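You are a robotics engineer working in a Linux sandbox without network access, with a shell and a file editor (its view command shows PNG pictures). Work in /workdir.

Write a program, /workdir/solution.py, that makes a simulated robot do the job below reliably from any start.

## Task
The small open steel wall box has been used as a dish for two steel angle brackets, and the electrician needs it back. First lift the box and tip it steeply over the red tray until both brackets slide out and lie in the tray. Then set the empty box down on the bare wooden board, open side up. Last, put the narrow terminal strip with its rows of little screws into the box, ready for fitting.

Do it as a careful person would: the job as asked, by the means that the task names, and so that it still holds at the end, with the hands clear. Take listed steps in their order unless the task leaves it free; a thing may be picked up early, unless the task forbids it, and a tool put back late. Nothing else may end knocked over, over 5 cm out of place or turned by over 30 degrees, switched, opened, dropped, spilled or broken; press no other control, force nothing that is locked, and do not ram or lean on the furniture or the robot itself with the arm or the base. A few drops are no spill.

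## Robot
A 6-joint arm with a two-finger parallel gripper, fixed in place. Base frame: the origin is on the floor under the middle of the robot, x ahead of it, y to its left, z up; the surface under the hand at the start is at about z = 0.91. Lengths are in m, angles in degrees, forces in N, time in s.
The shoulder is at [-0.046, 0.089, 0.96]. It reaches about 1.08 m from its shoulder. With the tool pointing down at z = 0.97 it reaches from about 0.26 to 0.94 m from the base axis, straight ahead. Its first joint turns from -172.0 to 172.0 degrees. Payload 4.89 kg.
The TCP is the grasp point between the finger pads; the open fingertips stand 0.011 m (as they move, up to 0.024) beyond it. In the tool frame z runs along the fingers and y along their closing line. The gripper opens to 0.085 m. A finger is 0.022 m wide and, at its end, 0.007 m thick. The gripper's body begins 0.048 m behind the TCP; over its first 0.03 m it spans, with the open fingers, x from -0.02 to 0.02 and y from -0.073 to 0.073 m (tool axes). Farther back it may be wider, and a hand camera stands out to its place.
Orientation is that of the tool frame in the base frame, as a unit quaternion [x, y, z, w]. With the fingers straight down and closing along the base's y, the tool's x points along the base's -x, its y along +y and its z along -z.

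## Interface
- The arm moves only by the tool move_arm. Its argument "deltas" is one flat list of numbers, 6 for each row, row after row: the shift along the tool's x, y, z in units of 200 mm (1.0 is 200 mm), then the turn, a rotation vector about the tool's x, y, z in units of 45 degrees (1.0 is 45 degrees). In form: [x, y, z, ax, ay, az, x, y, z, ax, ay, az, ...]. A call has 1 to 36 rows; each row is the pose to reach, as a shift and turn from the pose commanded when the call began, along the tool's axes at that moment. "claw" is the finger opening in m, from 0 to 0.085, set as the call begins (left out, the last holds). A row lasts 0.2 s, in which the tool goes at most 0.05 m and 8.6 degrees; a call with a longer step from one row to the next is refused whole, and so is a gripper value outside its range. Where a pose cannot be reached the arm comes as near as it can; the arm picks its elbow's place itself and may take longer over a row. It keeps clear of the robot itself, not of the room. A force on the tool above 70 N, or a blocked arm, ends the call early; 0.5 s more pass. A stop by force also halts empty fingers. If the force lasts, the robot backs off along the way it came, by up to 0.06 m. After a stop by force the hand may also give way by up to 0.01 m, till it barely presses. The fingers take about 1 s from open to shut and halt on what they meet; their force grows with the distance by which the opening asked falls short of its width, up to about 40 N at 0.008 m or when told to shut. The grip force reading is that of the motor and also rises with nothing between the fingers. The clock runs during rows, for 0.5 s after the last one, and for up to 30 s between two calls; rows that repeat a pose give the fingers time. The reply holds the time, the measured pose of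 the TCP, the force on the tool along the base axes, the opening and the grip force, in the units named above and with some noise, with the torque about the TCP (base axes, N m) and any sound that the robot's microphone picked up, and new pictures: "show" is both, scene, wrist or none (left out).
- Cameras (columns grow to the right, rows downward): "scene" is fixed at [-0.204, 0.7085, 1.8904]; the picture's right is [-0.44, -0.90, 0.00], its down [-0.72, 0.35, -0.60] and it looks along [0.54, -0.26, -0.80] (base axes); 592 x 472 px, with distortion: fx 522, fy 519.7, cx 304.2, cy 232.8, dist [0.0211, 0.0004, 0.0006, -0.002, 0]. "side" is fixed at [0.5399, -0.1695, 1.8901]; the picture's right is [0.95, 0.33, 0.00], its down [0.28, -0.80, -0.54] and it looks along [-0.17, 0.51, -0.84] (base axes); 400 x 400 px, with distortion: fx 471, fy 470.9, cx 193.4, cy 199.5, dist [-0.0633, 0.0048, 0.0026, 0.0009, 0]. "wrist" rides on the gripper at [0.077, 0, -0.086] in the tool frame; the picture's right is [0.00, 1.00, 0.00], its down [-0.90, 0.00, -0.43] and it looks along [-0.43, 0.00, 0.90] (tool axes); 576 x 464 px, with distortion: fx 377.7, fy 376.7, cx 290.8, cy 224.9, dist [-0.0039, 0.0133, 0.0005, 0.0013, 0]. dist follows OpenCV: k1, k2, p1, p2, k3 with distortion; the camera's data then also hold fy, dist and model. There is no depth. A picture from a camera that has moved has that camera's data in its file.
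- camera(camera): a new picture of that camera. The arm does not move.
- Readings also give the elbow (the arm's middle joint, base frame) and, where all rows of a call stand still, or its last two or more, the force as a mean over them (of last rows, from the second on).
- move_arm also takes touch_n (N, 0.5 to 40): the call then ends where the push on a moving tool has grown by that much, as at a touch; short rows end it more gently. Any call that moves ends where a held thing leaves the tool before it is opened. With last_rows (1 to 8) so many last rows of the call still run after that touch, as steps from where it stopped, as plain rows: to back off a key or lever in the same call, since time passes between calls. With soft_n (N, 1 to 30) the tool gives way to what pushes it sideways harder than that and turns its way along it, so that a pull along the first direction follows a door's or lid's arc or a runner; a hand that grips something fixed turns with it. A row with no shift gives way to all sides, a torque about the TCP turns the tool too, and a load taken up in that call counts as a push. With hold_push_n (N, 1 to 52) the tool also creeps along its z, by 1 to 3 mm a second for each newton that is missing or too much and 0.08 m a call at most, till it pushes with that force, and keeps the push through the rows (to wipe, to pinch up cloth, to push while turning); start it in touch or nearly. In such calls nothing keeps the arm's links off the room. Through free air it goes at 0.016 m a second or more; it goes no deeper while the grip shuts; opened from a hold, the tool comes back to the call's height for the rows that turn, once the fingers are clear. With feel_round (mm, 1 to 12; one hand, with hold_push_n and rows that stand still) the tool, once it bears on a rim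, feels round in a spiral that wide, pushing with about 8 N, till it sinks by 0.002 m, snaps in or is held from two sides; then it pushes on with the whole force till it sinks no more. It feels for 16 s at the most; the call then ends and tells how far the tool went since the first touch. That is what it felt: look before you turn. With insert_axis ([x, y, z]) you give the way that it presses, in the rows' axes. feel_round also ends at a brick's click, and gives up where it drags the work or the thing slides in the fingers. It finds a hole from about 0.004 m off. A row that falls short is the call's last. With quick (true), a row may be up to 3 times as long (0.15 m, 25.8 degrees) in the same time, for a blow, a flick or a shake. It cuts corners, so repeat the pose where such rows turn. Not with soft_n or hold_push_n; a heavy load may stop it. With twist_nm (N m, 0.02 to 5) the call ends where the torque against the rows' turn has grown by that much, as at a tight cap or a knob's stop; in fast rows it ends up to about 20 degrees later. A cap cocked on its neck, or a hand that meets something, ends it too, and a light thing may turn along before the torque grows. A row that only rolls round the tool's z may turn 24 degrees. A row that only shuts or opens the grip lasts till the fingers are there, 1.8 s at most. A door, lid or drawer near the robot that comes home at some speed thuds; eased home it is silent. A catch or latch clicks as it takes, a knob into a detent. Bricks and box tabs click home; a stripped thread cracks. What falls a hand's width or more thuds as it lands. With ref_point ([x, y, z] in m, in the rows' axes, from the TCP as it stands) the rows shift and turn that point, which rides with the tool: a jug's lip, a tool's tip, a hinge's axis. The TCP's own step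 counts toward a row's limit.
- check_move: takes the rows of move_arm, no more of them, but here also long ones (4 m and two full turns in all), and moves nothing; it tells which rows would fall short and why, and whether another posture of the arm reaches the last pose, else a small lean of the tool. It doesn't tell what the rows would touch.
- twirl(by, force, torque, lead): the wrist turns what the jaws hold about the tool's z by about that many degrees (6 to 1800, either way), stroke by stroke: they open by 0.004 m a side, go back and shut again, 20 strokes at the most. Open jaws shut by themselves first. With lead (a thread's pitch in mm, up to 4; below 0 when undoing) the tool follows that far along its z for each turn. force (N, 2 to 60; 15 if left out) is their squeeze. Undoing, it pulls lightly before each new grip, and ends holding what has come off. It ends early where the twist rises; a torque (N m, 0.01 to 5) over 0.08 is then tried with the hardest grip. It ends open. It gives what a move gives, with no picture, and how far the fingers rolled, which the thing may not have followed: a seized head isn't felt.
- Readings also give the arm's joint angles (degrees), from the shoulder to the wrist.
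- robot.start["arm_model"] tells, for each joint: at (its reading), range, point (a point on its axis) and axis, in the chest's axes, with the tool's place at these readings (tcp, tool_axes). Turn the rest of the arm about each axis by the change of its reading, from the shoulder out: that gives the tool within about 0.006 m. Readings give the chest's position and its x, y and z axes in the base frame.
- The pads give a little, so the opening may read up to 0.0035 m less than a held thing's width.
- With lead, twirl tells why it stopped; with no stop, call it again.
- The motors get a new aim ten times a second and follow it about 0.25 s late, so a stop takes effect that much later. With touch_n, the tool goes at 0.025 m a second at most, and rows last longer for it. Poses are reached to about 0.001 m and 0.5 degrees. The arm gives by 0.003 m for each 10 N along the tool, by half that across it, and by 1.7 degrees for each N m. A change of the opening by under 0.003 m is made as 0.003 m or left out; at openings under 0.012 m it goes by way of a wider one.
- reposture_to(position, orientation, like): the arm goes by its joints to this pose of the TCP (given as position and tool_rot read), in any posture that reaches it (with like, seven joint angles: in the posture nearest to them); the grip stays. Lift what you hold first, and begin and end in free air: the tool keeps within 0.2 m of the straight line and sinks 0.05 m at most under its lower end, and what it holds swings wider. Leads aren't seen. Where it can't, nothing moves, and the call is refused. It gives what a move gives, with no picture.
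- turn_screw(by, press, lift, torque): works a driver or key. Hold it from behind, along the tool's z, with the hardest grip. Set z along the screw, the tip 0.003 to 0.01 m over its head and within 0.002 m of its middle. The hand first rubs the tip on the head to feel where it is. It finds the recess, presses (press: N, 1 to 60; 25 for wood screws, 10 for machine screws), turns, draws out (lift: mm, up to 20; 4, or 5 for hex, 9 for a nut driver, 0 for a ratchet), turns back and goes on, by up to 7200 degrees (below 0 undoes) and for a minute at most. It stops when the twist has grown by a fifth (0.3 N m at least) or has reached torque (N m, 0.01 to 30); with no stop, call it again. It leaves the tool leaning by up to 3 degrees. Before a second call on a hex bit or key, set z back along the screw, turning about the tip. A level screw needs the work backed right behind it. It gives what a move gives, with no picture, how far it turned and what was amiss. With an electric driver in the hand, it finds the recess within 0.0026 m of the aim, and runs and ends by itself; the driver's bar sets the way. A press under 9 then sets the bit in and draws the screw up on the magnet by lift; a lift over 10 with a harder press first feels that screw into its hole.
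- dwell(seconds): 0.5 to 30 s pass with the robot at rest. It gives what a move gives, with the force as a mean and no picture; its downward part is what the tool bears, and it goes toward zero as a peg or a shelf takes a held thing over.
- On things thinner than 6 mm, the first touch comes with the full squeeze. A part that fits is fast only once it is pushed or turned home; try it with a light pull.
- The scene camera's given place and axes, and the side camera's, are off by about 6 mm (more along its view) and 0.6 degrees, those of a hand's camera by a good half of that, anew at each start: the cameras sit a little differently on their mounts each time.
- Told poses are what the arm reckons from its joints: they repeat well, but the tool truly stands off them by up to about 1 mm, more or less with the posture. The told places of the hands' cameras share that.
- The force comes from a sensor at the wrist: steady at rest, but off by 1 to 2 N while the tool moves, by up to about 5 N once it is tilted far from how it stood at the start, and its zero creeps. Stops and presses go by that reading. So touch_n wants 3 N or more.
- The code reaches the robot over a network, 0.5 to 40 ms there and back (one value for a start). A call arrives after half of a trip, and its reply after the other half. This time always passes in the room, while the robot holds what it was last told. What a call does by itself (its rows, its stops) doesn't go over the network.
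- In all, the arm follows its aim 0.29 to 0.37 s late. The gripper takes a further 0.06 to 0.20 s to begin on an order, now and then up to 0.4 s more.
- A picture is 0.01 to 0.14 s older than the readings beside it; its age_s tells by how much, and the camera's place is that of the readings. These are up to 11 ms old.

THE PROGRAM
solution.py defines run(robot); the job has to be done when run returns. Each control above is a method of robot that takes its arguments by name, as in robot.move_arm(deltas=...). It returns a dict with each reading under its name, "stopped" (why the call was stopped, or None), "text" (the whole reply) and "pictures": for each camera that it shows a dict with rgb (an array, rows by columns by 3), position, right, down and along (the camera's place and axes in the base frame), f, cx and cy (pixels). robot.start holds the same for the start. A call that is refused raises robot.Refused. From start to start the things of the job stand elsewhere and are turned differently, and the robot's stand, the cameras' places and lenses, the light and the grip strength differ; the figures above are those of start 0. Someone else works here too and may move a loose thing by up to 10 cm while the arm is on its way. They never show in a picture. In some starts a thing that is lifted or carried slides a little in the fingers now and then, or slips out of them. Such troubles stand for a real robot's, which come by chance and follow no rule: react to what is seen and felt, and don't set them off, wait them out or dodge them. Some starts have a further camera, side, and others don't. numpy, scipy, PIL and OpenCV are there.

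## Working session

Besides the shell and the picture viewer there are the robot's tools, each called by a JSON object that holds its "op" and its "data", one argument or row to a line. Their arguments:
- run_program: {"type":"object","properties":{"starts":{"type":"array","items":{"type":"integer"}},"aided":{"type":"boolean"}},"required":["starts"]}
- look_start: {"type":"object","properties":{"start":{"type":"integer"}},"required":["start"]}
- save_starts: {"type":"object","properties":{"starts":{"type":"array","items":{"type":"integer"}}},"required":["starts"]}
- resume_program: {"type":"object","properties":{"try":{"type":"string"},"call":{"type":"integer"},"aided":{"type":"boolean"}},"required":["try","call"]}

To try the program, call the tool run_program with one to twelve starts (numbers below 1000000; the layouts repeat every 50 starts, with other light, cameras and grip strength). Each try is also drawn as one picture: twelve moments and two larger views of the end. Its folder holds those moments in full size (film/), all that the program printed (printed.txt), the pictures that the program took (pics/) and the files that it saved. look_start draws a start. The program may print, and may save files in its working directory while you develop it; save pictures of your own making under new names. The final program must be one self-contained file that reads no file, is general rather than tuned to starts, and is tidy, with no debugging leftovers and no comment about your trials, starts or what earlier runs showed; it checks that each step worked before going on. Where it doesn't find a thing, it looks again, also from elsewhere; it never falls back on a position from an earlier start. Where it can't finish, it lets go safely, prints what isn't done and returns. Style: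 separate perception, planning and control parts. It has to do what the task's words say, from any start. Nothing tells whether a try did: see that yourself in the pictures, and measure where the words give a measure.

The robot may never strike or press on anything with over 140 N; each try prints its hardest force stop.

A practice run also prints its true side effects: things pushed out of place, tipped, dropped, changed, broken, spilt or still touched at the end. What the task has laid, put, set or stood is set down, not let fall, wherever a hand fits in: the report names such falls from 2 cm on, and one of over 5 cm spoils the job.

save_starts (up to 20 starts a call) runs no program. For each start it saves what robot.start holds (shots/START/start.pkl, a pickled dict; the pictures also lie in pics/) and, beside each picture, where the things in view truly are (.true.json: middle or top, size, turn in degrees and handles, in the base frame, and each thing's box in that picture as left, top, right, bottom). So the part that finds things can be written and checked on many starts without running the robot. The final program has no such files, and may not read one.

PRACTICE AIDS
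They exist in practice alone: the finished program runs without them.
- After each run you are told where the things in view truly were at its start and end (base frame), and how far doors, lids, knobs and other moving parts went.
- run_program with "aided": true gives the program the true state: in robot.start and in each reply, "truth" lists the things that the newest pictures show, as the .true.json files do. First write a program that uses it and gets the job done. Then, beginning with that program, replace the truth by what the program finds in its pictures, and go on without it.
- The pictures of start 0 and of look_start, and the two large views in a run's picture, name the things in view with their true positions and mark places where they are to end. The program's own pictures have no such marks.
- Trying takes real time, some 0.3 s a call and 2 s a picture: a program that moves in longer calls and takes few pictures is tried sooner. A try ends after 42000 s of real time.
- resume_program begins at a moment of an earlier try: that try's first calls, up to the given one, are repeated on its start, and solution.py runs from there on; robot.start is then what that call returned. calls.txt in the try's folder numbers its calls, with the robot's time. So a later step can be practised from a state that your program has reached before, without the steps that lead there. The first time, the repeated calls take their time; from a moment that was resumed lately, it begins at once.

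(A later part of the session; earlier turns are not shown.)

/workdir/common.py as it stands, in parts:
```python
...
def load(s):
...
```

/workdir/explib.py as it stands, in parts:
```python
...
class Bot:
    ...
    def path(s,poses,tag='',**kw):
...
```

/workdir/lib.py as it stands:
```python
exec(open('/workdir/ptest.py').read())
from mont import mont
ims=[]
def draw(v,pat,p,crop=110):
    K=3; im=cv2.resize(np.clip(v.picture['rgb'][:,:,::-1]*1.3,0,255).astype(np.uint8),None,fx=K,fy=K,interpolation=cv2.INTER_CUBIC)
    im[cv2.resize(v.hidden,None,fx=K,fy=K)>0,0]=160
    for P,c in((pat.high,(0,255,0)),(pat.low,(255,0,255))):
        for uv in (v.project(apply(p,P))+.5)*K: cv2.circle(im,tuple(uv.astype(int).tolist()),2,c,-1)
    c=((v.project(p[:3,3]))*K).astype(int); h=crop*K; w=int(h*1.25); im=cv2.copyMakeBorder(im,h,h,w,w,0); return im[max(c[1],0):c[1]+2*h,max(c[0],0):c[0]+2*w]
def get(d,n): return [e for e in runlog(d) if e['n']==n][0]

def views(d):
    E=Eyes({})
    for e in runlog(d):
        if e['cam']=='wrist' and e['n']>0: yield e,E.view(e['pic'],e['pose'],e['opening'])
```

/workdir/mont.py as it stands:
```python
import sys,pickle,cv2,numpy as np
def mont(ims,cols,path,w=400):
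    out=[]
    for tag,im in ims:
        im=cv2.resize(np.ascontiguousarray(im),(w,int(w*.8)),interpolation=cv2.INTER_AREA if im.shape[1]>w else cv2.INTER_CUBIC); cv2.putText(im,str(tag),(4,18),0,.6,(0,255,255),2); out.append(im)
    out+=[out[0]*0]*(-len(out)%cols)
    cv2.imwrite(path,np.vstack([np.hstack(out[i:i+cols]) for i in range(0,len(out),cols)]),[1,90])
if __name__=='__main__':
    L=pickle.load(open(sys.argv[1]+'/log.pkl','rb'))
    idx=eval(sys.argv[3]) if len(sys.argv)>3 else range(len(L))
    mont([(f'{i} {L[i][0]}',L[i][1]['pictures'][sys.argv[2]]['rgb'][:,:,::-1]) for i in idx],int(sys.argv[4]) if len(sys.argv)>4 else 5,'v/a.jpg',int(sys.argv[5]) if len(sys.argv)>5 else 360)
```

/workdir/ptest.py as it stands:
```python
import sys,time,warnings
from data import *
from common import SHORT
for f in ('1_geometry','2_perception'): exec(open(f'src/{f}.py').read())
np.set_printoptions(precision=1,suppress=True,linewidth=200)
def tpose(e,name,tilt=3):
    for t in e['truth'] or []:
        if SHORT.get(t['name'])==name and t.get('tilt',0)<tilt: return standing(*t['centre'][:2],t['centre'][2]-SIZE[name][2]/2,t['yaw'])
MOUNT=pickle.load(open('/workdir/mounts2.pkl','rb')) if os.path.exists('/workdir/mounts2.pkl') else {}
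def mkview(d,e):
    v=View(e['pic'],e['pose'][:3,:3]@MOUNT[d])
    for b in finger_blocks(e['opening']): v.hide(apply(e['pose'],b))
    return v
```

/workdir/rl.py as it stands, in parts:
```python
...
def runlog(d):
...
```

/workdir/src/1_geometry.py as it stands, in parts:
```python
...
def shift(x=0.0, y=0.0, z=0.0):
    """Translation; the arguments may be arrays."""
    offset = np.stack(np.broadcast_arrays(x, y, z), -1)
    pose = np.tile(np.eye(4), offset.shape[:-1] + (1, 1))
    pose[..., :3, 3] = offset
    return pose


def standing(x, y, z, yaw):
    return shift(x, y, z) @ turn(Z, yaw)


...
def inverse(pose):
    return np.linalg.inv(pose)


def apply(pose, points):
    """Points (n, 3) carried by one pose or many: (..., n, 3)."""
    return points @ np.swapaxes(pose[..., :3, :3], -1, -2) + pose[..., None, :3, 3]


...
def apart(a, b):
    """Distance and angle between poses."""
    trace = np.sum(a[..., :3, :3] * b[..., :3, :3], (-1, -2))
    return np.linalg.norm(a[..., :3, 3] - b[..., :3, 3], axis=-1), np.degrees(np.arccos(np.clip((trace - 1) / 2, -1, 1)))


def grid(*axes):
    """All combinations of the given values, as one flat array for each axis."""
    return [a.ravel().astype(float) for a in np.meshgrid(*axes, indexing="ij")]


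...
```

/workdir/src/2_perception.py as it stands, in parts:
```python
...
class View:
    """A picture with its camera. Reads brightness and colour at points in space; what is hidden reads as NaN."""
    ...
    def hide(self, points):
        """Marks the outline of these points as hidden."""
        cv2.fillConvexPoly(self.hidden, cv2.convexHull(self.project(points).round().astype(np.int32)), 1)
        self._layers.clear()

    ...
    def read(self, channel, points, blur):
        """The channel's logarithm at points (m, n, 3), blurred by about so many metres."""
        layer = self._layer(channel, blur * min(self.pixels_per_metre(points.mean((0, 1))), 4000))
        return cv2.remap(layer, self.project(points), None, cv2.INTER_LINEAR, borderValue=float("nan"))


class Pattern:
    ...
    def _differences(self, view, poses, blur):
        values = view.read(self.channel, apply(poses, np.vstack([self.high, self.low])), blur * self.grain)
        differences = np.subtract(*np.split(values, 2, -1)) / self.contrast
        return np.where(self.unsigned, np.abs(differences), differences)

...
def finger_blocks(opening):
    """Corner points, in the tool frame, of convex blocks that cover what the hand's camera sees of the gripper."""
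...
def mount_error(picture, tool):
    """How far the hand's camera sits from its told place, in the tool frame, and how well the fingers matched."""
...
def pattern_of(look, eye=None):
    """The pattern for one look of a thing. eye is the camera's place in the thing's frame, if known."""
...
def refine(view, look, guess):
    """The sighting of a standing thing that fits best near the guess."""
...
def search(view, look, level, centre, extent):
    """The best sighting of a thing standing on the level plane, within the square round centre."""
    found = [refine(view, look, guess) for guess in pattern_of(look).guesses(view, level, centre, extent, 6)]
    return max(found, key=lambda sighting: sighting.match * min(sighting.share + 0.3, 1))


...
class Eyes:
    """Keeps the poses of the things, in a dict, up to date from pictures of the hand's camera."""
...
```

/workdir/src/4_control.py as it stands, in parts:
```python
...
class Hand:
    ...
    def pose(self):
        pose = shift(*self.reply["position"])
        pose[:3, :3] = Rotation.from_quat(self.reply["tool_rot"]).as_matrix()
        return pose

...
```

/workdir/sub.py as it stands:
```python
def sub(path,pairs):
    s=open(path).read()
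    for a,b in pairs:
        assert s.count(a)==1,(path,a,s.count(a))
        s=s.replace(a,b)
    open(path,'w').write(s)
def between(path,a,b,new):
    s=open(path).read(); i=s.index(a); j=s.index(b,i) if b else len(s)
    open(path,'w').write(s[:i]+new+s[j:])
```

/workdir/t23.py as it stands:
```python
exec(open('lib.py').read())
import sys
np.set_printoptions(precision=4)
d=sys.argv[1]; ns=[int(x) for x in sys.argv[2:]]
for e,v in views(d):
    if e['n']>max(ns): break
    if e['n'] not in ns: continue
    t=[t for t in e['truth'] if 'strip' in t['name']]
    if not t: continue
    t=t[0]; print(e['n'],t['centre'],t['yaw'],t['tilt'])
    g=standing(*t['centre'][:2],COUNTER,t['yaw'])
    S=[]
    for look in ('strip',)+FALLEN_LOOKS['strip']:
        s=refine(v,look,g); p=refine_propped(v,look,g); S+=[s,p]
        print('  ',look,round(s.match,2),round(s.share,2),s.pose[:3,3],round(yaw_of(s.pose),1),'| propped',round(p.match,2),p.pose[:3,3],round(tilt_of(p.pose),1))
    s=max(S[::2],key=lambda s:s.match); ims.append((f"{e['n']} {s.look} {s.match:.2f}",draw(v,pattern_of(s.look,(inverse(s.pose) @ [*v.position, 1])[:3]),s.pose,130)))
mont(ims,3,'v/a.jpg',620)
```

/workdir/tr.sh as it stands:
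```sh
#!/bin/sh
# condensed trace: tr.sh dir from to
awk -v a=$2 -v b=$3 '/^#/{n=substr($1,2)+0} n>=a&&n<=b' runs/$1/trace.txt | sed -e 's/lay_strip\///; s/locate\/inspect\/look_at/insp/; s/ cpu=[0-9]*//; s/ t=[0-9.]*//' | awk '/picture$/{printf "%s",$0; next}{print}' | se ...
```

{"op": "run_program", "data": {
  "starts": [62,53,63,66],
  "aided": true
}}

```text
start 62: the program ran to its end; ended at 237 s after 138 calls; force stops 0; side effects: none; picture: runs/023_start62/film.png
truly, at the start (base frame, m): double back box middle [0.524, 0.508, 0.926], turned 45.0 degrees; odds tray middle [0.343, 0.777, 0.94], turned -24.0 degrees; angle bracket middle [0.503, 0.487, 0.934], turned 45.0 degrees; angle bracket middle [0.545, 0.53, 0.934], turned 45.0 degrees; bare skirting sample middle [0.705, 0.787, 0.919], turned -92.0 degrees; terminal strip middle [0.592, 0.36, 0.918], turned 151.0 degrees
truly, at the end (base frame, m): double back box middle [0.703, 0.792, 0.944], turned 88.0 degrees; odds tray middle [0.346, 0.775, 0.94], turned -23.0 degrees; angle bracket middle [0.407, 0.679, 0.934], turned 72.0 degrees; angle bracket middle [0.394, 0.705, 0.936], turned -41.0 degrees; bare skirting sample middle [0.705, 0.787, 0.919], turned -92.0 degrees; terminal strip middle [0.702, 0.789, 0.942], turned 88.0 degrees; far top drawer middle [0.533, 0.651, 0.759], slid to 0.0 (shut 0.0, open 0.42)
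truly, parts that move: far top drawer slides from 0 (shut) to 420 (open) mm: 0 at the start, 0 to 0 on the way, 0 at the end; far middle drawer slides from 0 (shut) to 420 (open) mm: 0 at the start, 0 to 0 on the way, 0 at the end
fell [-0.126  0.014 -0.001] yaw -10 tilt 168
Setback while trying to lay the strip in the box: the strip slipped out of the fingers.
fell [-0.117 -0.086 -0.01 ] yaw -28 tilt 0
Setback while trying to lay the strip in the box: the strip slipped out of the fingers.
fell [-0.14   0.024 -0.008] yaw 12 tilt 90
Setback while trying to lay the strip in the box: the strip slipped out of the fingers.

start 53: the program ran to its end; ended at 974 s after 870 calls; force stops 0; side effects: none; picture: runs/023_start53/film.png
truly, at the start (base frame, m): double back box middle [0.483, 0.479, 0.926], turned 45.0 degrees; odds tray middle [0.291, 0.678, 0.94], turned 28.0 degrees; angle bracket middle [0.462, 0.457, 0.934], turned 45.0 degrees; angle bracket middle [0.504, 0.5, 0.934], turned 45.0 degrees; bare skirting sample middle [0.799, 0.737, 0.919], turned 130.0 degrees; terminal strip middle [0.675, 0.524, 0.918], turned -159.0 degrees
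truly, at the end (base frame, m): double back box middle [0.794, 0.722, 0.944], turned 95.0 degrees; odds tray middle [0.291, 0.677, 0.94], turned 28.0 degrees; angle bracket middle [0.215, 0.649, 0.934], turned 55.0 degrees; angle bracket middle [0.312, 0.69, 0.934], turned 138.0 degrees; bare skirting sample middle [0.799, 0.737, 0.919], turned 130.0 degrees; terminal strip middle [0.679, 0.701, 0.92], turned -131.0 degrees; tin of flux middle [0.716, 0.443, 0.932], turned 45.0 degrees; far top drawer middle [0.497, 0.615, 0.759], slid to 0.0 (shut 0.0, open 0.42)
truly, parts that move: far top drawer slides from 0 (shut) to 420 (open) mm: 0 at the start, 0 to 0 on the way, 0 at the end; oven mode dial turns from 0 (shut) to 270 (open) degrees: 0 at the start, 0 to 0 on the way, 0 at the end; far middle drawer slides from 0 (shut) to 420 (open) mm: 0 at the start, 0 to 0 on the way, 0 at the end
fell [ 0.021  0.097 -0.008] yaw 18 tilt 105
Setback while trying to lay the strip in the box: the strip slipped out of the fingers.
Setback while trying to lay the strip in the box: the fingers did not get hold of the strip.
Setback while trying to lay the strip in the box: the fingers did not get hold of the strip.
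fell [-0.072  0.073 -0.008] yaw 31 tilt 90
Setback while trying to lay the strip in the box: the strip slipped out of the fingers.
fell [ 0.008  0.092 -0.008] yaw 23 tilt 90
Setback while trying to lay the strip in the box: the strip slipped out of the fingers.
Setback while trying to lay the strip in the box: the fingers did not get hold of the strip.
Setback while trying to lay the strip in the box: the box is nowhere to be seen.
Setback while trying to lay the strip in the box: the box is nowhere to be seen.
Not done: lay the strip in the box; make sure of the brackets in the tray

start 63: the program ran to its end; ended at 253 s after 146 calls; force stops 0; side effects: none; picture: runs/023_start63/film.png
truly, at the start (base frame, m): double back box middle [0.475, 0.629, 0.926], turned 45.0 degrees; odds tray middle [0.339, 0.726, 0.94], turned 55.0 degrees; angle bracket middle [0.453, 0.607, 0.934], turned 45.0 degrees; angle bracket middle [0.496, 0.65, 0.934], turned 45.0 degrees; bare skirting sample middle [0.695, 0.848, 0.919], turned 92.0 degrees; terminal strip middle [0.735, 0.5, 0.918], turned -115.0 degrees
truly, at the end (base frame, m): 
truly, parts that move: far top drawer slides from 0 (shut) to 420 (open) mm: 0 at the start, 0 to 0 on the way, 0 at the end; far middle drawer slides from 0 (shut) to 420 (open) mm: 0 at the start, 0 to 0 on the way, 0 at the end; oven mode dial turns from 0 (shut) to 270 (open) degrees: 0 at the start, 0 to 0 on the way, 0 at the end
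Setback while trying to lay the strip in the box: the strip slipped out of the fingers.
fell [-0.139 -0.029 -0.008] yaw -42 tilt 105
Setback while trying to lay the strip in the box: the strip slipped out of the fingers.
Setback while trying to lay the strip in the box: the strip slipped out of the fingers.
Setback while trying to lay the strip in the box: there is no room for the hand at the strip.
Setback while trying to lay the strip in the box: there is no room for the hand at the strip.
Setback while trying to lay the strip in the box: there is no room for the hand at the strip.
Setback while trying to lay the strip in the box: there is no room for the hand at the strip.
Setback while trying to lay the strip in the box: there is no room for the hand at the strip.
Setback while trying to lay the strip in the box: there is no room for the hand at the strip.
Setback while trying to lay the strip in the box: there is no room for the hand at the strip.
Setback while trying to lay the strip in the box: there is no room for the hand at the strip.
Setback while trying to lay the strip in the box: there is no room for the hand at the strip.
Not done: lay the strip in the box; make sure of the brackets in the tray

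start 66: the program ran to its end; ended at 284 s after 139 calls; force stops 0; side effects: none; picture: runs/023_start66/film.png
truly, at the start (base frame, m): double back box middle [0.472, 0.49, 0.926], turned 45.0 degrees; odds tray middle [0.279, 0.649, 0.94], turned 178.0 degrees; angle bracket middle [0.451, 0.469, 0.934], turned 45.0 degrees; angle bracket middle [0.493, 0.511, 0.934], turned 45.0 degrees; bare skirting sample middle [0.883, 0.635, 0.919], turned -57.0 degrees; terminal strip middle [0.709, 0.553, 0.918], turned -49.0 degrees
truly, at the end (base frame, m): double back box middle [0.868, 0.622, 0.944], turned 87.0 degrees; odds tray middle [0.278, 0.645, 0.94], turned 178.0 degrees; angle bracket middle [0.205, 0.657, 0.934], turned -69.0 degrees; angle bracket middle [0.329, 0.661, 0.934], turned 101.0 degrees; bare skirting sample middle [0.883, 0.635, 0.919], turned -57.0 degrees; terminal strip middle [1.042, 0.516, 0.923], turned -115.0 degrees; tin of flux middle [0.705, 0.455, 0.932], turned 45.0 degrees
truly, parts that move: far top drawer slides from 0 (shut) to 420 (open) mm: 0 at the start, 0 to 0 on the way, 0 at the end; far middle drawer slides from 0 (shut) to 420 (open) mm: 0 at the start, 0 to 0 on the way, 0 at the end
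fell [-0.094  0.023 -0.008] yaw -87 tilt 105
Setback while trying to lay the strip in the box: the strip slipped out of the fingers.
fell [-0.105  0.03  -0.01 ] yaw -67 tilt 0
Setback while trying to lay the strip in the box: the strip slipped out of the fingers.
fell [-0.098 -0.178 -0.005] yaw -23 tilt 6
Setback while trying to lay the strip in the box: the strip slipped out of the fingers.
Setback while trying to lay the strip in the box: there is no room for the hand at the strip.
Setback while trying to lay the strip in the box: there is no room for the hand at the strip.
Setback while trying to lay the strip in the box: there is no room for the hand at the strip.
Setback while trying to lay the strip in the box: there is no room for the hand at the strip.
Setback while trying to lay the strip in the box: there is no room for the hand at the strip.
Setback while trying to lay the strip in the box: there is no room for the hand at the strip.
Setback while trying to lay the strip in the box: there is no room for the hand at the strip.
Setback while trying to lay the strip in the box: there is no room for the hand at the strip.
Setback while trying to lay the strip in the box: there is no room for the hand at the strip.
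Not done: lay the strip in the box; make sure of the brackets in the tray
```

```bash
cd /workdir && ./tr.sh 023_start53 76 128 135 | cut -c1-120
```

```text
#76 insp p=[0.649, 0.69, 1.0534] op=0.0852 F=[0.0, 0.2, -0.4] {'claw': 0.085} 
#77 insp picture find strip [0.6881 0.7275 0.91 ] yaw 112.9 tilt 0.0
#78 pick p=[0.649, 0.69, 1.0534] op=0.0356 F=[0.2, 0.2, -0.6] {'claw': 0.036} 
#80 pick/go p=[0.6914, 0.7188, 0.9857] op=0.0356 F=[0.6, 0.9, -0.8] 
#81 pick picture recheck strip [0.6869 0.7264 0.91 ] yaw 113.1 tilt 0.0
#82 pick/close_on p=[0.6905, 0.7189, 0.9436] op=0.0356 F=[0.6, 0.6, 0.0] {'touch_n': 4.0} stopped in row 13: the force o
#83 pick/close_on p=[0.6897, 0.7182, 0.9866] op=0.0356 F=[1.0, 0.6, -0.2] 
#85 pick/insp/go p=[0.6461, 0.6782, 1.0537] op=0.0356 F=[0.0, 0.4, -0.3] 
#86 pick/insp p=[0.6462, 0.6781, 1.0538] op=0.0852 F=[-0.1, 0.2, 0.0] {'claw': 0.085} 
#87 pick/insp picture find strip [0.6877 0.727 0.91 ] yaw 113.3 tilt 0.0
#88 pick p=[0.6462, 0.6781, 1.0538] op=0.036 F=[0.2, 0.2, -0.4] {'claw': 0.036} 
#90 pick/go p=[0.691, 0.7192, 0.9855] op=0.036 F=[0.8, 0.7, 0.2] 
#91 pick picture recheck strip [0.689 0.7275 0.91 ] yaw 113.2 tilt 0.0
#92 pick/close_on p=[0.6922, 0.7195, 0.9459] op=0.036 F=[0.8, 0.7, 0.0] {'touch_n': 4.0} stopped in row 13: the force on
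#93 pick/close_on p=[0.6924, 0.7193, 0.9862] op=0.036 F=[0.9, 0.6, -0.2] 
#95 pick/insp/go p=[0.6477, 0.6796, 1.0537] op=0.036 F=[0.1, 0.4, -0.1] 
#96 pick/insp p=[0.6478, 0.6796, 1.0539] op=0.0852 F=[0.0, 0.4, -0.2] {'claw': 0.085} 
#97 pick/insp picture find strip [0.6877 0.7273 0.91 ] yaw 113.1 tilt 0.0
#98 pick p=[0.6478, 0.6796, 1.0539] op=0.0356 F=[-0.1, 0.4, -0.1] {'claw': 0.036} 
#100 pick/go p=[0.6909, 0.719, 0.9862] op=0.0356 F=[0.4, 0.5, -0.2] 
#101 pick picture recheck strip [0.689 0.728 0.91 ] yaw 113.2 tilt 0.0
#102 pick/close_on p=[0.6922, 0.7206, 0.9447] op=0.0356 F=[0.9, 0.8, -0.1] {'touch_n': 4.0} stopped in row 13: the force
#103 pick/close_on p=[0.6926, 0.72, 0.9867] op=0.0356 F=[0.7, 0.7, -0.3] 
#105 pick/insp/go p=[0.6476, 0.6797, 1.0531] op=0.0356 F=[0.0, 0.1, -0.2] 
#106 pick/insp p=[0.6476, 0.6797, 1.0532] op=0.0852 F=[0.0, 0.2, -0.1] {'claw': 0.085} 
#107 pick/insp picture find strip [0.6881 0.7273 0.91 ] yaw 113.3 tilt 0.0
#108 pick p=[0.6476, 0.6797, 1.0532] op=0.0356 F=[-0.3, 0.2, -0.3] {'claw': 0.036} 
#110 pick/go p=[0.6913, 0.7188, 0.9868] op=0.0356 F=[1.4, 0.6, -0.3] 
#111 pick picture recheck strip [0.6892 0.7278 0.91 ] yaw 113.2 tilt 0.0
#112 pick/close_on p=[0.693, 0.7204, 0.9455] op=0.0356 F=[0.8, 0.7, 0.1] {'touch_n': 4.0} stopped in row 13: the force o
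#113 pick/close_on p=[0.6925, 0.7197, 0.9865] op=0.0356 F=[0.9, 0.4, 0.3] 
#115 pick/insp/go p=[0.6474, 0.6793, 1.0531] op=0.0356 F=[-0.3, 0.1, 0.1] 
#116 pick/insp p=[0.6474, 0.6795, 1.0529] op=0.0852 F=[-0.1, 0.1, 0.1] {'claw': 0.085} 
#117 pick/insp picture find strip [0.6876 0.7272 0.91 ] yaw 112.9 tilt 0.0
#118 pick p=[0.6474, 0.6795, 1.0529] op=0.0356 F=[-0.1, 0.1, -0.1] {'claw': 0.036} 
#120 pick/go p=[0.6914, 0.7188, 0.9862] op=0.0356 F=[0.8, 0.8, -0.1] 
#121 pick picture recheck strip [0.6867 0.7266 0.91 ] yaw 113.5 tilt 0.0
#122 pick/close_on p=[0.6896, 0.7195, 0.9403] op=0.0356 F=[-0.3, 0.4, 1.0] {'touch_n': 4.0} stopped in row 13: the force
#123 pick/close_on p=[0.69, 0.7186, 0.9855] op=0.0356 F=[1.3, 0.7, 0.3] 
#125 pick/insp/go p=[0.6455, 0.6779, 1.0537] op=0.036 F=[-0.2, -0.1, -0.1] 
#126 pick/insp p=[0.6455, 0.6779, 1.0537] op=0.0852 F=[0.0, -0.2, 0.1] {'claw': 0.085} 
#127 pick/insp picture find strip [0.6877 0.727 0.91 ] yaw 113.2 tilt 0.0
```

```bash
cd /workdir && ./tr.sh 023_start63 100 122 135 | cut -c1-120; grep "find box\|find board\|find tray\|find tin" runs/023_start63/trace.txt | grep -v no | tail -4; grep -n "in_hand\|find box" runs/023_start53/trace.txt | grep -n "box no" | head -2; grep -B2 -m1 "find box no" runs/023_start53/trace.txt
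```

```text
#100 lay_strip picture#102 insp/go p=[0.6413, 0.6797, 1.0534] op=0.0398 F=[0.2, -0.2, 1.3] 
#103 insp p=[0.6413, 0.6798, 1.0534] op=0.085 F=[0.5, -0.4, 1.1] {'claw': 0.085} 
#104 insp picture find strip [0.7174 0.7023 0.91 ] yaw 44.9 tilt 0.0
#105 pick p=[0.6413, 0.6798, 1.0534] op=0.0441 F=[0.3, -0.3, 1.1] {'claw': 0.044} 
#107 pick/go p=[0.711, 0.6958, 0.9868] op=0.0441 F=[0.7, -0.1, 1.0] 
#108 pick picture recheck strip [0.7183 0.7014 0.91 ] yaw 43.6 tilt 0.0
#109 pick/close_on p=[0.7119, 0.6955, 0.9358] op=0.0441 F=[0.4, 0.3, 1.1] {'touch_n': 4.0} 
#110 pick/close_on p=[0.7119, 0.6955, 0.9357] op=0.016 F=[0.3, 0.1, 0.8] {'claw': 0.0} 
#111 pick/close_on p=[0.7119, 0.6957, 1.0056] op=0.016 F=[0.6, 0.0, 0.6] 
#113 go p=[0.5985, 0.8329, 1.0235] op=0.016 F=[0.9, -0.2, -0.2] 
#114 lay_strip p=[0.5986, 0.8329, 1.0236] op=0.0398 F=[0.9, -0.6, -0.1] {'claw': 0.04} 
#115 lay_strip p=[0.5986, 0.8329, 1.0235] op=0.0398 F=[1.4, -0.3, 0.0] 
#116 lay_strip picture#118 insp/go p=[0.5654, 0.7903, 1.0533] op=0.0398 F=[0.5, 0.3, -0.4] 
#119 insp p=[0.5662, 0.7911, 1.0535] op=0.085 F=[0.0, 0.3, 0.6] {'claw': 0.085} 
#120 insp picture find strip [0.625 0.834 0.91 ] yaw 96.2 tilt 0.0
#122 insp/go p=[0.5887, 0.7818, 1.0528] op=0.085 F=[0.2, 0.6, 0.1] 
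     find box [0.5051 0.5987 0.91  ] yaw 30.0 tilt 0.0
     find box [0.5047 0.5988 0.91  ] yaw 29.9 tilt 0.0
     find board [0.6951 0.8456 0.91  ] yaw 91.6 tilt 0.0
     find box [0.6959 0.8436 0.928 ] yaw 87.1 tilt 0.0
12:339:     find box no
14:344:     find box no
#318 lay_strip/put/carry picture
     in_hand strip [2.4, -3.0, -2.9, 5.3]
     find box no
```

```bash
cd /workdir && python t23.py runs/023_start53 77 81 | cut -c1-110; python - <<'E'
exec(open('/workdir/lib.py').read())
import cv2
a=cv2.imread('v/a.jpg')
E=Eyes({})
L=[e for e in runlog('runs/023_start53') if e['cam']=='wrist' and e['n']>0]
for e in L[:12]:
    if e['opening']>0.084: print(e['n'],*mount_error(e['pic'],e['pose'])[0]*1000,mount_error(e['pic'],e['pose'])[1])
b=[(f"{e['n']} {e['tag']}",e['pic']['rgb'][:,:,::-1]) for e in L if e['n'] in (77,318,321)]
mont(b,3,'v/b.jpg',620); b=cv2.imread('v/b.jpg'); cv2.imwrite('v/a.jpg',np.vstack([a,b]))
E
```

```text
77 [0.688, 0.729, 0.92] -67.0 105
   strip 0.45 1.0 [0.6903 0.7236 0.91  ] -66.3 | propped 0.43 [0.6903 0.7236 0.91  ] 0.0
   strip's left 1.0 1.0 [0.6881 0.7275 0.91  ] -67.1 | propped 0.98 [0.6881 0.7275 0.91  ] 0.0
   strip's right 0.27 1.0 [0.6912 0.7297 0.91  ] -66.4 | propped 0.29 [0.6901 0.7241 0.9281] 22.1
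   strip's back 0.57 1.0 [0.6875 0.7275 0.91  ] -66.9 | propped 0.58 [0.6871 0.7273 0.91  ] 0.0
81 [0.688, 0.729, 0.92] -67.0 105
   strip 0.54 1.0 [0.6871 0.7324 0.91  ] -67.8 | propped 0.52 [0.6871 0.7324 0.91  ] 0.0
   strip's left 1.0 1.0 [0.6891 0.7274 0.91  ] -66.5 | propped 0.98 [0.6891 0.7274 0.91  ] 0.0
   strip's right 0.17 1.0 [0.6925 0.7284 0.91  ] -67.9 | propped 0.2 [0.6944 0.7233 0.9327] 28.2
   strip's back 0.45 1.0 [0.687  0.7278 0.91  ] -67.1 | propped 0.43 [0.687  0.7278 0.91  ] 0.0
3 -5.458622406843019 0.6677491569103401 0.6405670403866272 0.94553554
6 -5.90536911799356 0.06633013779508251 2.107615578278412 0.5505514
9 -4.81296722000737 0.7157951022986387 0.7211046306036623 0.611977
12 -5.151779301835267 0.6269322030375318 0.43035741880148254 0.87139094
15 -5.7518999070810946 0.4789819130515935 0.7895538956234478 0.8024992
18 -1.9032766056711248 -1.1760572576981718 -3.5599481510079696 0.64364564
21 -5.497400954730766 0.6569193438966127 0.3928791597276908 0.97088253
24 -5.251166530982702 0.5852413587747927 0.838508197652679 0.91975594
27 -5.733174301666894 0.5626353012097752 0.383372411186932 0.9751061
30 -5.105141535075255 0.6507930692409293 0.6419943702365862 0.9380309
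32 -5.222103508834747 0.9004653180558247 1.0132591966583957 0.9371817
```

View /workdir/v/a.jpg

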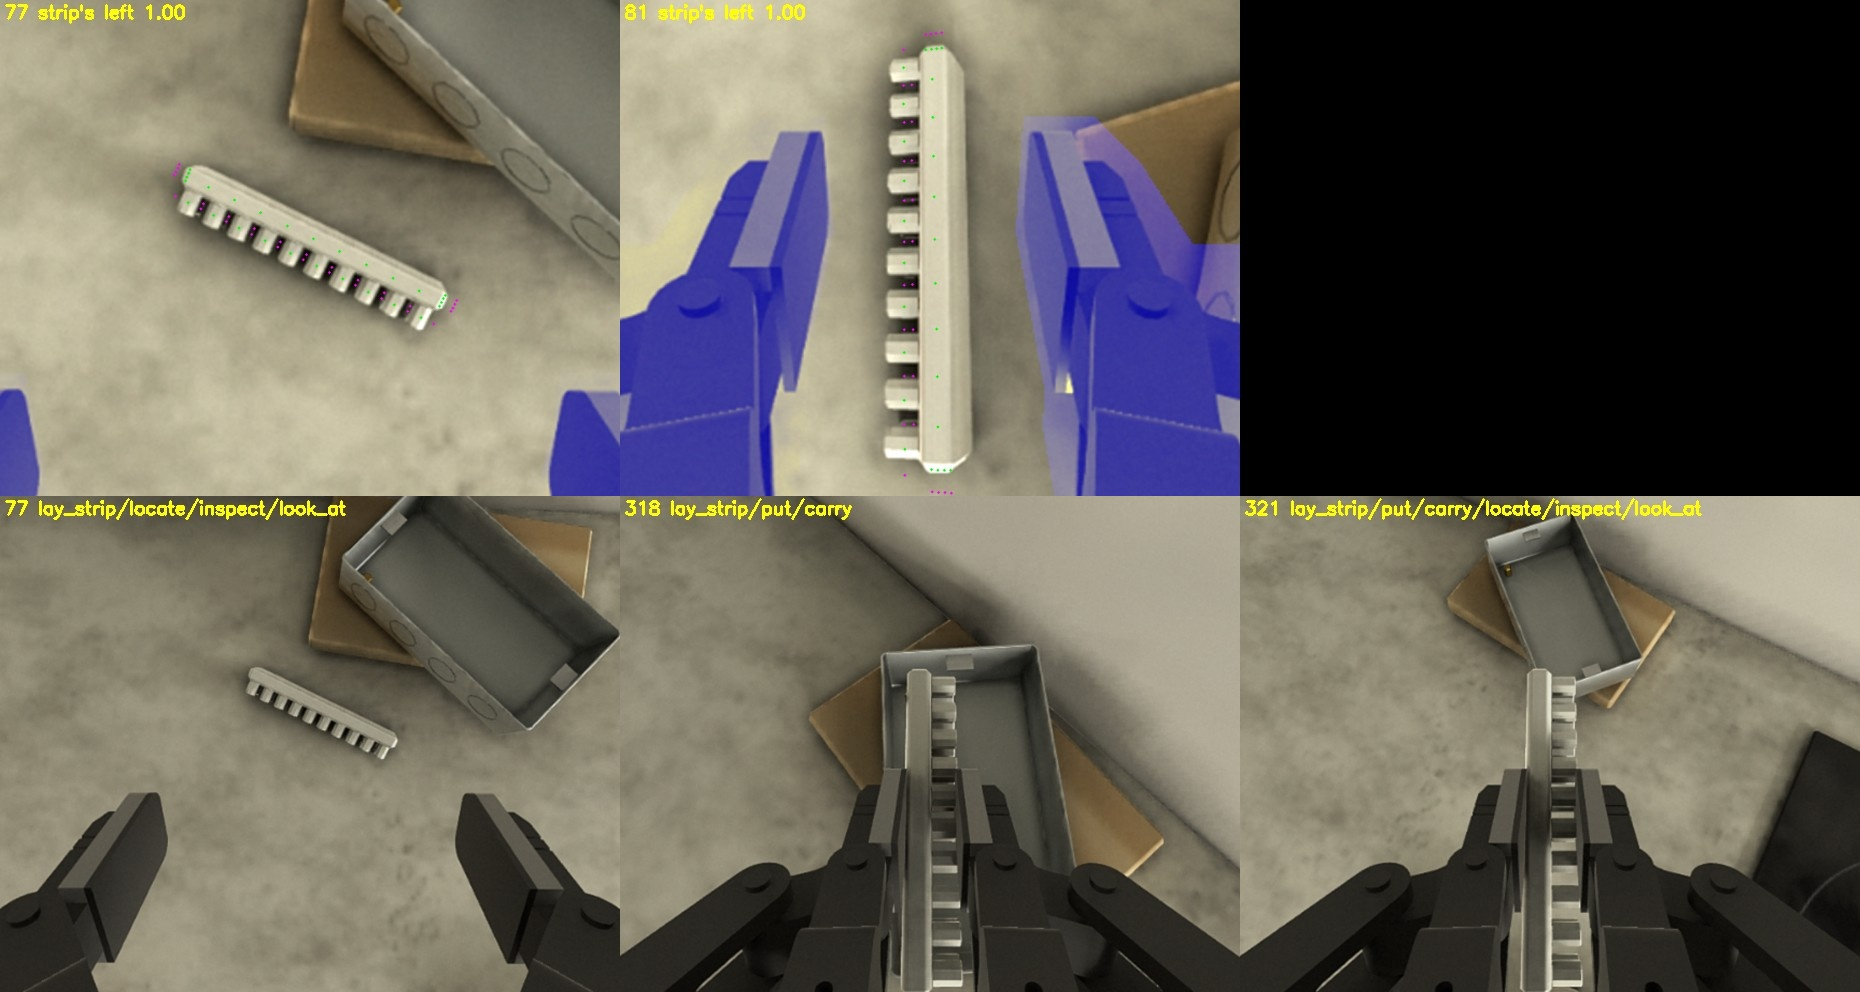

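```bash
cd /workdir && grep -B1 "find box\|find board\|confirm bo" runs/023_start53/trace.txt | grep -v "^--\|find t\|find strip" | grep -v "rough no" | head -44 | cut -c1-110 | paste - - | sed 's/  */ /g' | tail -16;  python - <<'E'
exec(open('/workdir/lib.py').read())
for e in runlog('runs/023_start53'):
    if e['cam']=='wrist' and e['n'] in(21,46,49,55,58,77,318): print(e['n'],[(t['name'][:6],t['centre'],t['yaw']) for t in e['truth'] if 'box' in t['name'] or 'skirt' in t['name']])
E
```

```text
 find box [0.4827 0.4772 0.91 ] yaw 44.8 tilt 0.0	 in_hand box [0.6, -0.4, -0.3, 0.4]
 find board [0.8002 0.7311 0.91 ] yaw 129.8 tilt 0.0	 in_hand box [-2.3, -1.1, -1.2, 1.8]
 find board no	 confirm board False
#55 stand_box/check_box/locate/inspect/look_at picture	 find box [0.7864 0.7159 0.928 ] yaw 94.7 tilt 0.0
 in_hand strip [2.4, -3.0, -2.9, 5.3]	 find box no
 confirm box False	 in_hand strip [-0.6, -1.5, 0.9, 1.7]
 find box no	 confirm box False
 in_hand strip [3.0, -1.3, -7.1, 12.8]	 find box no
 confirm box False	 in_hand strip [-0.6, 2.7, 6.1, 2.4]
 find box no	 confirm box False
 in_hand strip [0.5, -1.7, -5.6, 1.6]	 in_hand strip [-1.1, 0.6, 5.6, 4.1]
 in_hand strip [1.4, 1.1, -5.6, 4.6]	 in_hand strip [1.0, -4.9, 3.5, 2.8]
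 in_hand strip [-2.0, -3.0, -0.6, 1.7]	 in_hand strip [2.1, 0.4, -3.3, 2.0]
 in_hand strip None	 in_hand strip None
 in_hand strip [-1.8, 0.4, 4.5, 5.7]	 in_hand strip [1.6, -1.6, -4.0, 3.6]
 in_hand strip [-1.3, 0.6, 7.3, 13.4]	 in_hand strip [0.7, -3.4, 0.2, 11.3]
21 [('double', [0.483, 0.479, 0.926], 45.0), ('bare s', [0.799, 0.737, 0.919], 130.0)]
46 [('double', [0.792, 0.511, 1.121], 35.0), ('bare s', [0.799, 0.737, 0.919], 130.0)]
49 [('double', [0.778, 0.71, 0.998], 95.0), ('bare s', [0.799, 0.737, 0.919], 130.0)]
55 [('double', [0.786, 0.718, 0.944], 95.0), ('bare s', [0.799, 0.737, 0.919], 130.0)]
58 [('double', [0.786, 0.718, 0.944], 95.0), ('bare s', [0.799, 0.737, 0.919], 130.0)]
77 [('double', [0.786, 0.718, 0.944], 95.0), ('bare s', [0.799, 0.737, 0.919], 130.0)]
318 [('double', [0.794, 0.722, 0.944], 95.0), ('bare s', [0.799, 0.737, 0.919], 130.0)]
```

```bash
cd /workdir && cat > t26.py <<'E'
exec(open('lib.py').read())
np.set_printoptions(precision=4)
for e,v in views('runs/023_start53'):
    if e['n']>330: break
    if e['n'] in (55,77,318,321,324,327):
        g=tpose(e,'box'); s=refine(v,'box',g); pat=pattern_of('box')
        m=np.tanh(pat._differences(v,s.pose[None],.25)[0])
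        print(e['n'],round(s.match,2),round(s.share,2),s.pose[:3,3]-g[:3,3],[round(float(np.nanmean(m[pat.group==i])),2) for i in range(4)])
        ims.append((f"{e['n']} {s.match:.2f}",draw(v,pat,s.pose,150)))
    if e['n'] in (21,46):
        g=tpose(e,'board'); s=refine(v,'board',g); print(e['n'],'board',round(s.match,2),round(s.share,2),s.pose[:3,3]-g[:3,3])
        ims.append((f"{e['n']} {s.match:.2f}",draw(v,pattern_of('board',(inverse(s.pose) @ [*v.position, 1])[:3]),s.pose,150)))
mont(ims,4,'v/a.jpg',470)
E
python t26.py
```

```text
21 board 0.95 1.0 [-0.0006 -0.0015  0.    ]
46 board 0.22 1.0 [ 0.0006 -0.0052  0.    ]
55 0.74 1.0 [ 0.0004 -0.002   0.    ] [0.63, 0.99, 0.89, 0.84]
77 0.82 0.88 [-0.001  -0.0021  0.    ] [0.87, 0.98, 0.93, 0.77]
318 0.77 0.56 [ 0.0005 -0.0034  0.    ] [0.91, 1.0, 0.94, 0.63]
321 0.32 1.0 [ 0.0007 -0.0103  0.    ] [0.65, 0.97, 0.69, 0.05]
324 0.37 1.0 [-0.0011 -0.0047  0.    ] [0.67, 0.89, 0.1, 0.9]
327 0.59 0.98 [ 0.0002 -0.007   0.    ] [0.82, 0.96, 0.82, 0.42]
```

View /workdir/v/a.jpg

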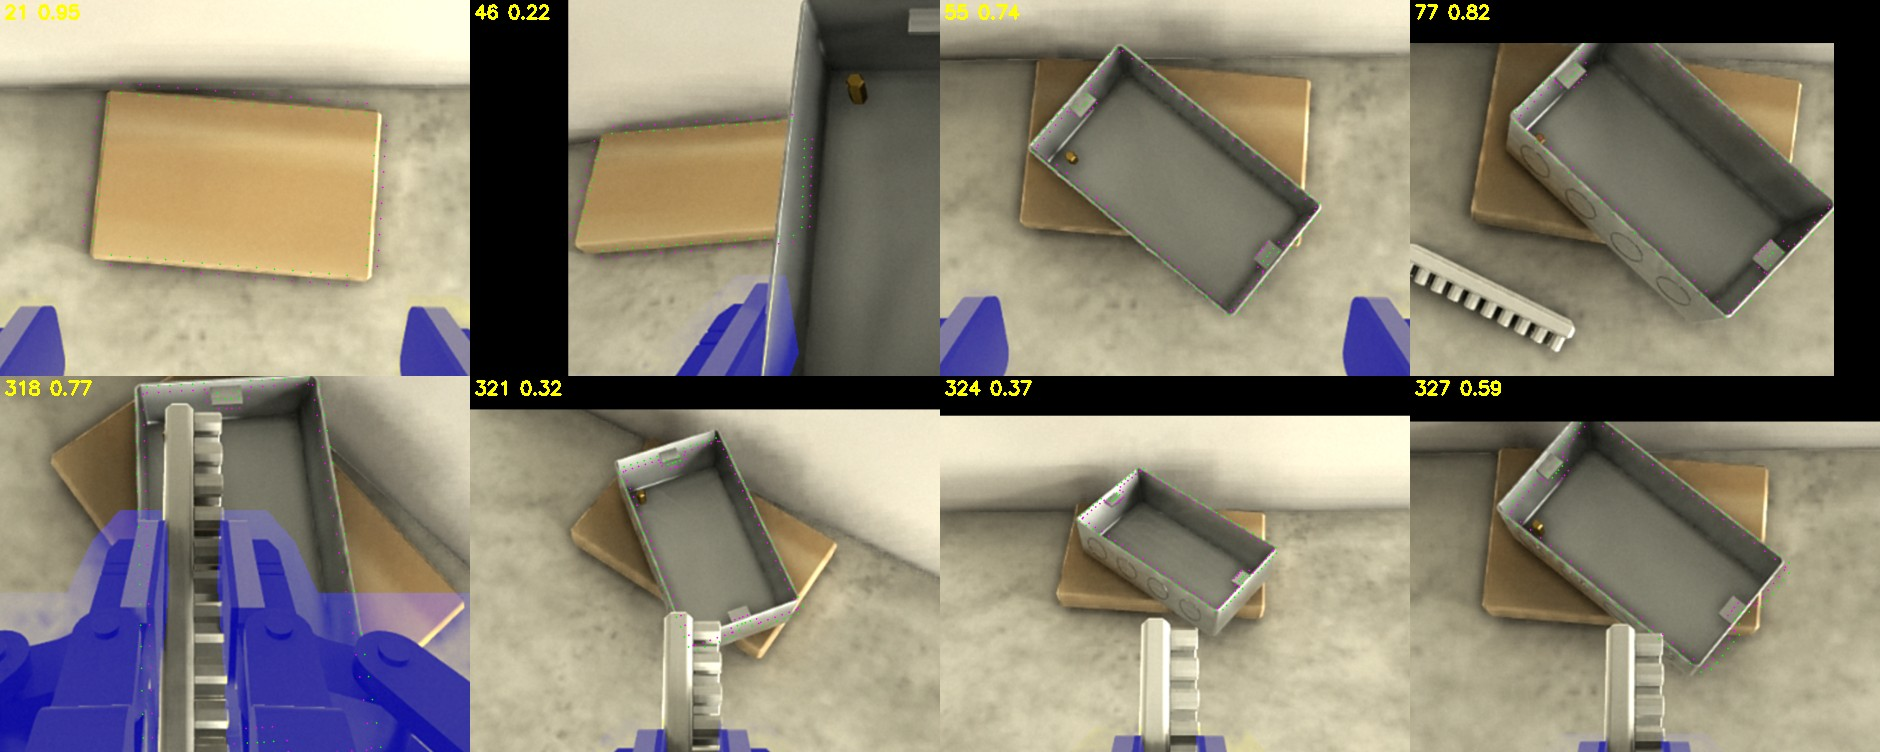

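```bash
cd /workdir && cat data.py; ls runs | sed 's/_start.*//' | uniq -c | tr '\n' ' '; du -sh runs; python - <<'E'
import glob,json,os
for d in sorted(glob.glob('runs/*')):
    if os.path.exists(d+'/log.json'):
        L=json.load(open(d+'/log.json')); 
        if any('truth' in e['rep'] for e in L): print(d[5:].replace('_start',':'),end=' ')
E
```

```text
import glob,os,pickle
from rl import runlog
def allruns(pat='runs/0*_start*'):
    return [d for d in sorted(glob.glob(pat)) if d<'runs/011' and os.path.exists(d+'/log.json') and len(glob.glob(d+'/pics/*.png'))>15]
def pics(tags,cam='wrist',pat='runs/0*_start*',first=False):
    for d in allruns(pat):
        seen=set()
        for e in runlog(d):
            if e['cam']==cam and (tags is None or e['tag'] in tags) and not(first and e['tag'] in seen):
                seen.add(e['tag']); e['run']=d.split('/')[1].replace('_start','s'); yield e
      1 003       1 004       2 005       3 006       3 007       8 008      10 009      12 010       2 011       2 012      12 013      12 014      12 015       1 016       2 017       2 018       8 019       2 020       4 021       4 022       4 023 1.7G	runs
006:0 006:1 006:3 007:0 007:1 007:3 008:0 008:1 008:2 008:4 008:5 008:6 008:7 008:9 009:10 009:11 009:12 009:13 009:14 009:15 009:16 009:17 009:2 009:9 010:11 010:18 010:19 010:20 010:21 010:22 010:23 010:24 010:25 010:26 010:27 010:28 015:51 015:52 015:54 015:55 015:56 015:58 015:59 015:60 015:61 015:64 015:65 015:67 016:51 017:52 017:56 018:52 018:55 020:52 020:58 021:52 021:58 021:74 021:75 022:52 022:57 022:62 022:75 023:53 023:62 023:63 023:66 
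```

```bash
cd /workdir && cat > mkbox.py <<'E'
"""cache wrist pictures with the box's reference pose"""
exec(open('lib.py').read())
import re
D=[]
for d in sorted(glob.glob('runs/0*')):
    if d<'runs/008' or not os.path.exists(d+'/log.json') or len(glob.glob(d+'/pics/*.png'))<12: continue
    ref={}; last=None; n=0
    if os.path.exists(d+'/trace.txt'):
        for l in open(d+'/trace.txt'):
            if l[0]=='#': n=int(l.split()[0][1:]); ref[n]=last
            m=re.search(r'find box \[(.*)\] yaw (\S+)',l)
            if m: last=ref[n]=standing(*map(float,m[1].split()),float(m[2]))
    E=Eyes({}); cnt=collections.Counter()
    for e in runlog(d):
        if e['cam']!='wrist' or e['n']==0: continue
        tag=e['tag']
        if e['opening']>.084 and len(E.mount_errors)<4:
            er,m=mount_error(e['pic'],e['pose'])
            if m>.8: E.mount_errors.append(er)
        kind=('check' if 'check_box' in tag else 'take' if 'take_box/locate' in tag else 'hover' if tag.endswith('take_box/pick') else 'strip' if tag.startswith('lay_strip/put/carry') else 'survey' if tag.startswith('survey') else None)
        if not kind or cnt[kind]>=(4 if kind=='strip' else 2): continue
        g=tpose(e,'box') if e['truth'] is not None else ref.get(e['n'])
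        if kind=='survey' and e['truth'] is None: g=[r for r in ref.values() if r is not None][:1]; g=g[0] if g else None
        if g is None and kind!='survey': continue
        cnt[kind]+=1; D.append(dict(run=d[5:],n=e['n'],kind=kind,file=e['file'],pic={k:v for k,v in e['pic'].items() if k!='rgb'},pose=e['pose'],opening=e['opening'],ref=g,E=E))
for x in D: x['mount']=np.median(x.pop('E').mount_errors or [np.zeros(3)],0)
pickle.dump(D,open('boxset.pkl','wb')); print(collections.Counter(x['kind'] for x in D))
E
time python mkbox.py
```

```text
Counter({'survey': 126, 'check': 31, 'take': 27, 'hover': 27, 'strip': 21})
real	1m17.461s
user	1m5.315s
sys	0m6.146s
```

```bash
cd /workdir && python - <<'E'
import json
for d in ('010_start20','013_start150','015_start51'):
    try: print(d,[e['tag'] for e in json.load(open(f'runs/{d}/log.json')) if e['cams']])
    except Exception as x: print(d,x)
E
ls -d runs/013* | head -2
```

```text
010_start20 ['', 'survey', 'survey', 'survey', 'survey', 'survey', 'survey', 'see_board', 'see_tray', 'see_strip', 'box_far', 'box_near', 'box_down', 'box_closed', 'box_dropped', 'failed', 'failed', 'failed']
013_start150 ['', 'survey', 'survey', 'survey', 'survey', 'survey', 'survey', 'survey', 'survey', 'empty_box/locate', 'empty_box/locate', 'empty_box/take_box/locate', 'empty_box/take_box/pick/locate', 'empty_box/take_box/pick', 'empty_box/take_box/pick/close_on', 'empty_box/hold_over_tray', 'empty_box', 'stand_box/locate', 'stand_box/put', 'stand_box/put', 'stand_box/check_box/locate', 'lay_strip/pick/locate', 'lay_strip/pick', 'lay_strip/pick/close_on', 'lay_strip/put', 'lay_strip/put', 'lay_strip/check_box/locate', 'check_tray/locate']
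015_start51 ['', 'survey', 'survey', 'survey', 'survey', 'locate/inspect/look_at', 'locate/inspect/look_at']
runs/013_start150
runs/013_start151
```

```bash
cd /workdir && grep -m3 "box" runs/013_start150/trace.txt | cut -c1-150; grep -m3 "box" runs/014_start1*/trace.txt | head -3| cut -c1-150; python - <<'E'
import json
print([e['tag'] for e in json.load(open(f'runs/010_start21/log.json')) if e['cams']])
print([e['tag'] for e in json.load(open(f'runs/009_start10/log.json')) if e['cams']])
E
```

```text
     find box rough box [0.4643 0.4386 0.91  ] yaw 45.1 tilt 0.0
#26 empty_box/locate/go t=39.6 cpu=17 p=[0.5428, 0.5464, 1.0825] op=0.0853 F=[-1.0, -0.1, 0.4]   
#27 empty_box/locate picture
runs/014_start152/trace.txt:     find box rough box [0.4482 0.4957 0.91  ] yaw 45.0 tilt 0.0
runs/014_start152/trace.txt:#20 empty_box/locate/inspect/look_at/go t=27.5 cpu=10 p=[0.6738, 0.6193, 1.0827] op=0.0851 F=[0.9, 0.8, -1.2]   
runs/014_start152/trace.txt:#21 empty_box/locate/inspect/look_at picture
['', 'survey', 'survey', 'survey', 'survey', 'survey', 'survey', 'see_board', 'see_tray', 'see_strip', 'box_far', 'box_near', 'box_down', 'box_closed', 'box_lifted', 'over_tray', 'over_tray', 'tipped', 'level', 'level', 'past_tray', 'past_board', 'box_over', 'box_over', 'box_put', 'strip_far', 'strip_near', 'strip_down', 'strip_closed', 'strip_lifted', 'over_box', 'strip_over', 'strip_over', 'strip_put', 'end_box', 'end_tray', 'end_tray']
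['', 'low', 'low', 'low', 'see_board', 'see_tray', 'see_strip', 'box_far', 'box_near', 'box_closed', 'box_lifted', 'over_tray', 'over_tray', 'tipped', 'level', 'level', 'past_tray', 'past_board', 'box_over', 'box_over', 'box_put', 'strip_far', 'strip_near', 'strip_closed', 'strip_lifted', 'over_box', 'strip_over', 'strip_over', 'strip_put', 'end_box', 'end_tray', 'end_tray']
```

```bash
cd /workdir && python - <<'E'
from sub import *
sub('mkbox.py',[(r"find box \[(.*)\] yaw",r"find box (?:box )?\[(.*)\] yaw"),
("kind=('check' if 'check_box' in tag else 'take' if 'take_box/locate' in tag else 'hover' if tag.endswith('take_box/pick') else 'strip' if tag.startswith('lay_strip/put/carry') else",
 "kind=('check' if 'check_box' in tag or tag in('box_put','end_box') else 'take' if 'take_box/locate' in tag or tag=='box_far' else 'hover' if tag.endswith('take_box/pick') or tag=='box_near' else 'strip' if tag.startswith('lay_strip/put') or tag in('over_box','strip_over') else")])
E
time python mkbox.py
cat > t27.py <<'E'
exec(open('lib.py').read())
np.set_printoptions(precision=2)
D=pickle.load(open('boxset.pkl','rb'))
def mk(x):
    v=View(dict(x['pic'],rgb=cv2.imread(x['file'])[:,:,::-1].copy()),x['pose'][:3,:3]@x['mount'])
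    for b in finger_blocks(x['opening']): v.hide(apply(x['pose'],b))
    if x['kind']=='strip': v.hide(apply(x['pose']@shift(0,0,.012),np.column_stack(grid((-.02,.062),(-.012,.012),(-.035,.045)))))
    return v
E
cat > t28.py <<'E'
exec(open('t27.py').read())
R=collections.defaultdict(list)
for x in D:
    if x['ref'] is None or x['kind']=='survey': continue
    v=mk(x); s=refine(v,'box',x['ref'])
    if s.share>.5: R[x['kind']].append((round(float(s.match),2),x['run'],x['n'],round(1000*float(apart(s.pose,x['ref'])[0]))))
for k,r in R.items(): print(k,len(r),np.percentile([a[0] for a in r],[5,10,25,50]),sorted(r)[:9])
E
time python t28.py
```

```text
Counter({'survey': 126, 'check': 122, 'strip': 102, 'hover': 88, 'take': 83})
take 83 [0.99 1.   1.   1.  ] [(0.97, '009_start12', 33, 1), (0.99, '008_start1', 15, 1), (0.99, '010_start27', 25, 2), (0.99, '013_start151', 21, 0), (0.99, '014_start163', 33, 0), (0.99, '019_start11', 38, 0), (0.99, '019_start163', 33, 0), (1.0, '008_start0', 14, 1), (1.0, '008_start4', 14, 1)]
hover 88 [0.98 0.98 0.99 0.99] [(0.88, '019_start163', 53, 0), (0.97, '019_start11', 41, 0), (0.98, '009_start12', 36, 0), (0.98, '010_start18', 27, 1), (0.98, '013_start155', 24, 0), (0.98, '014_start161', 41, 0), (0.98, '014_start163', 37, 0), (0.98, '014_start163', 43, 0), (0.98, '019_start163', 37, 0)]
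check 122 [0.86 0.89 0.95 0.98] [(0.73, '019_start163', 79, 0), (0.74, '023_start53', 55, 2), (0.77, '019_start163', 100, 0), (0.82, '021_start75', 55, 1), (0.84, '022_start75', 58, 2), (0.85, '009_start14', 85, 1), (0.86, '013_start155', 54, 0), (0.87, '014_start166', 55, 0), (0.88, '013_start155', 75, 0)]
strip 5 [0.24 0.26 0.31 0.71] [(0.22, '023_start53', 321, 11), (0.31, '023_start53', 324, 12), (0.71, '023_start53', 327, 3), (0.96, '013_start160', 89, 0), (0.97, '013_start158', 88, 1)]
real	1m9.294s
user	1m4.094s
sys	0m5.337s

real	0m23.370s
user	0m20.044s
sys	0m3.257s
```

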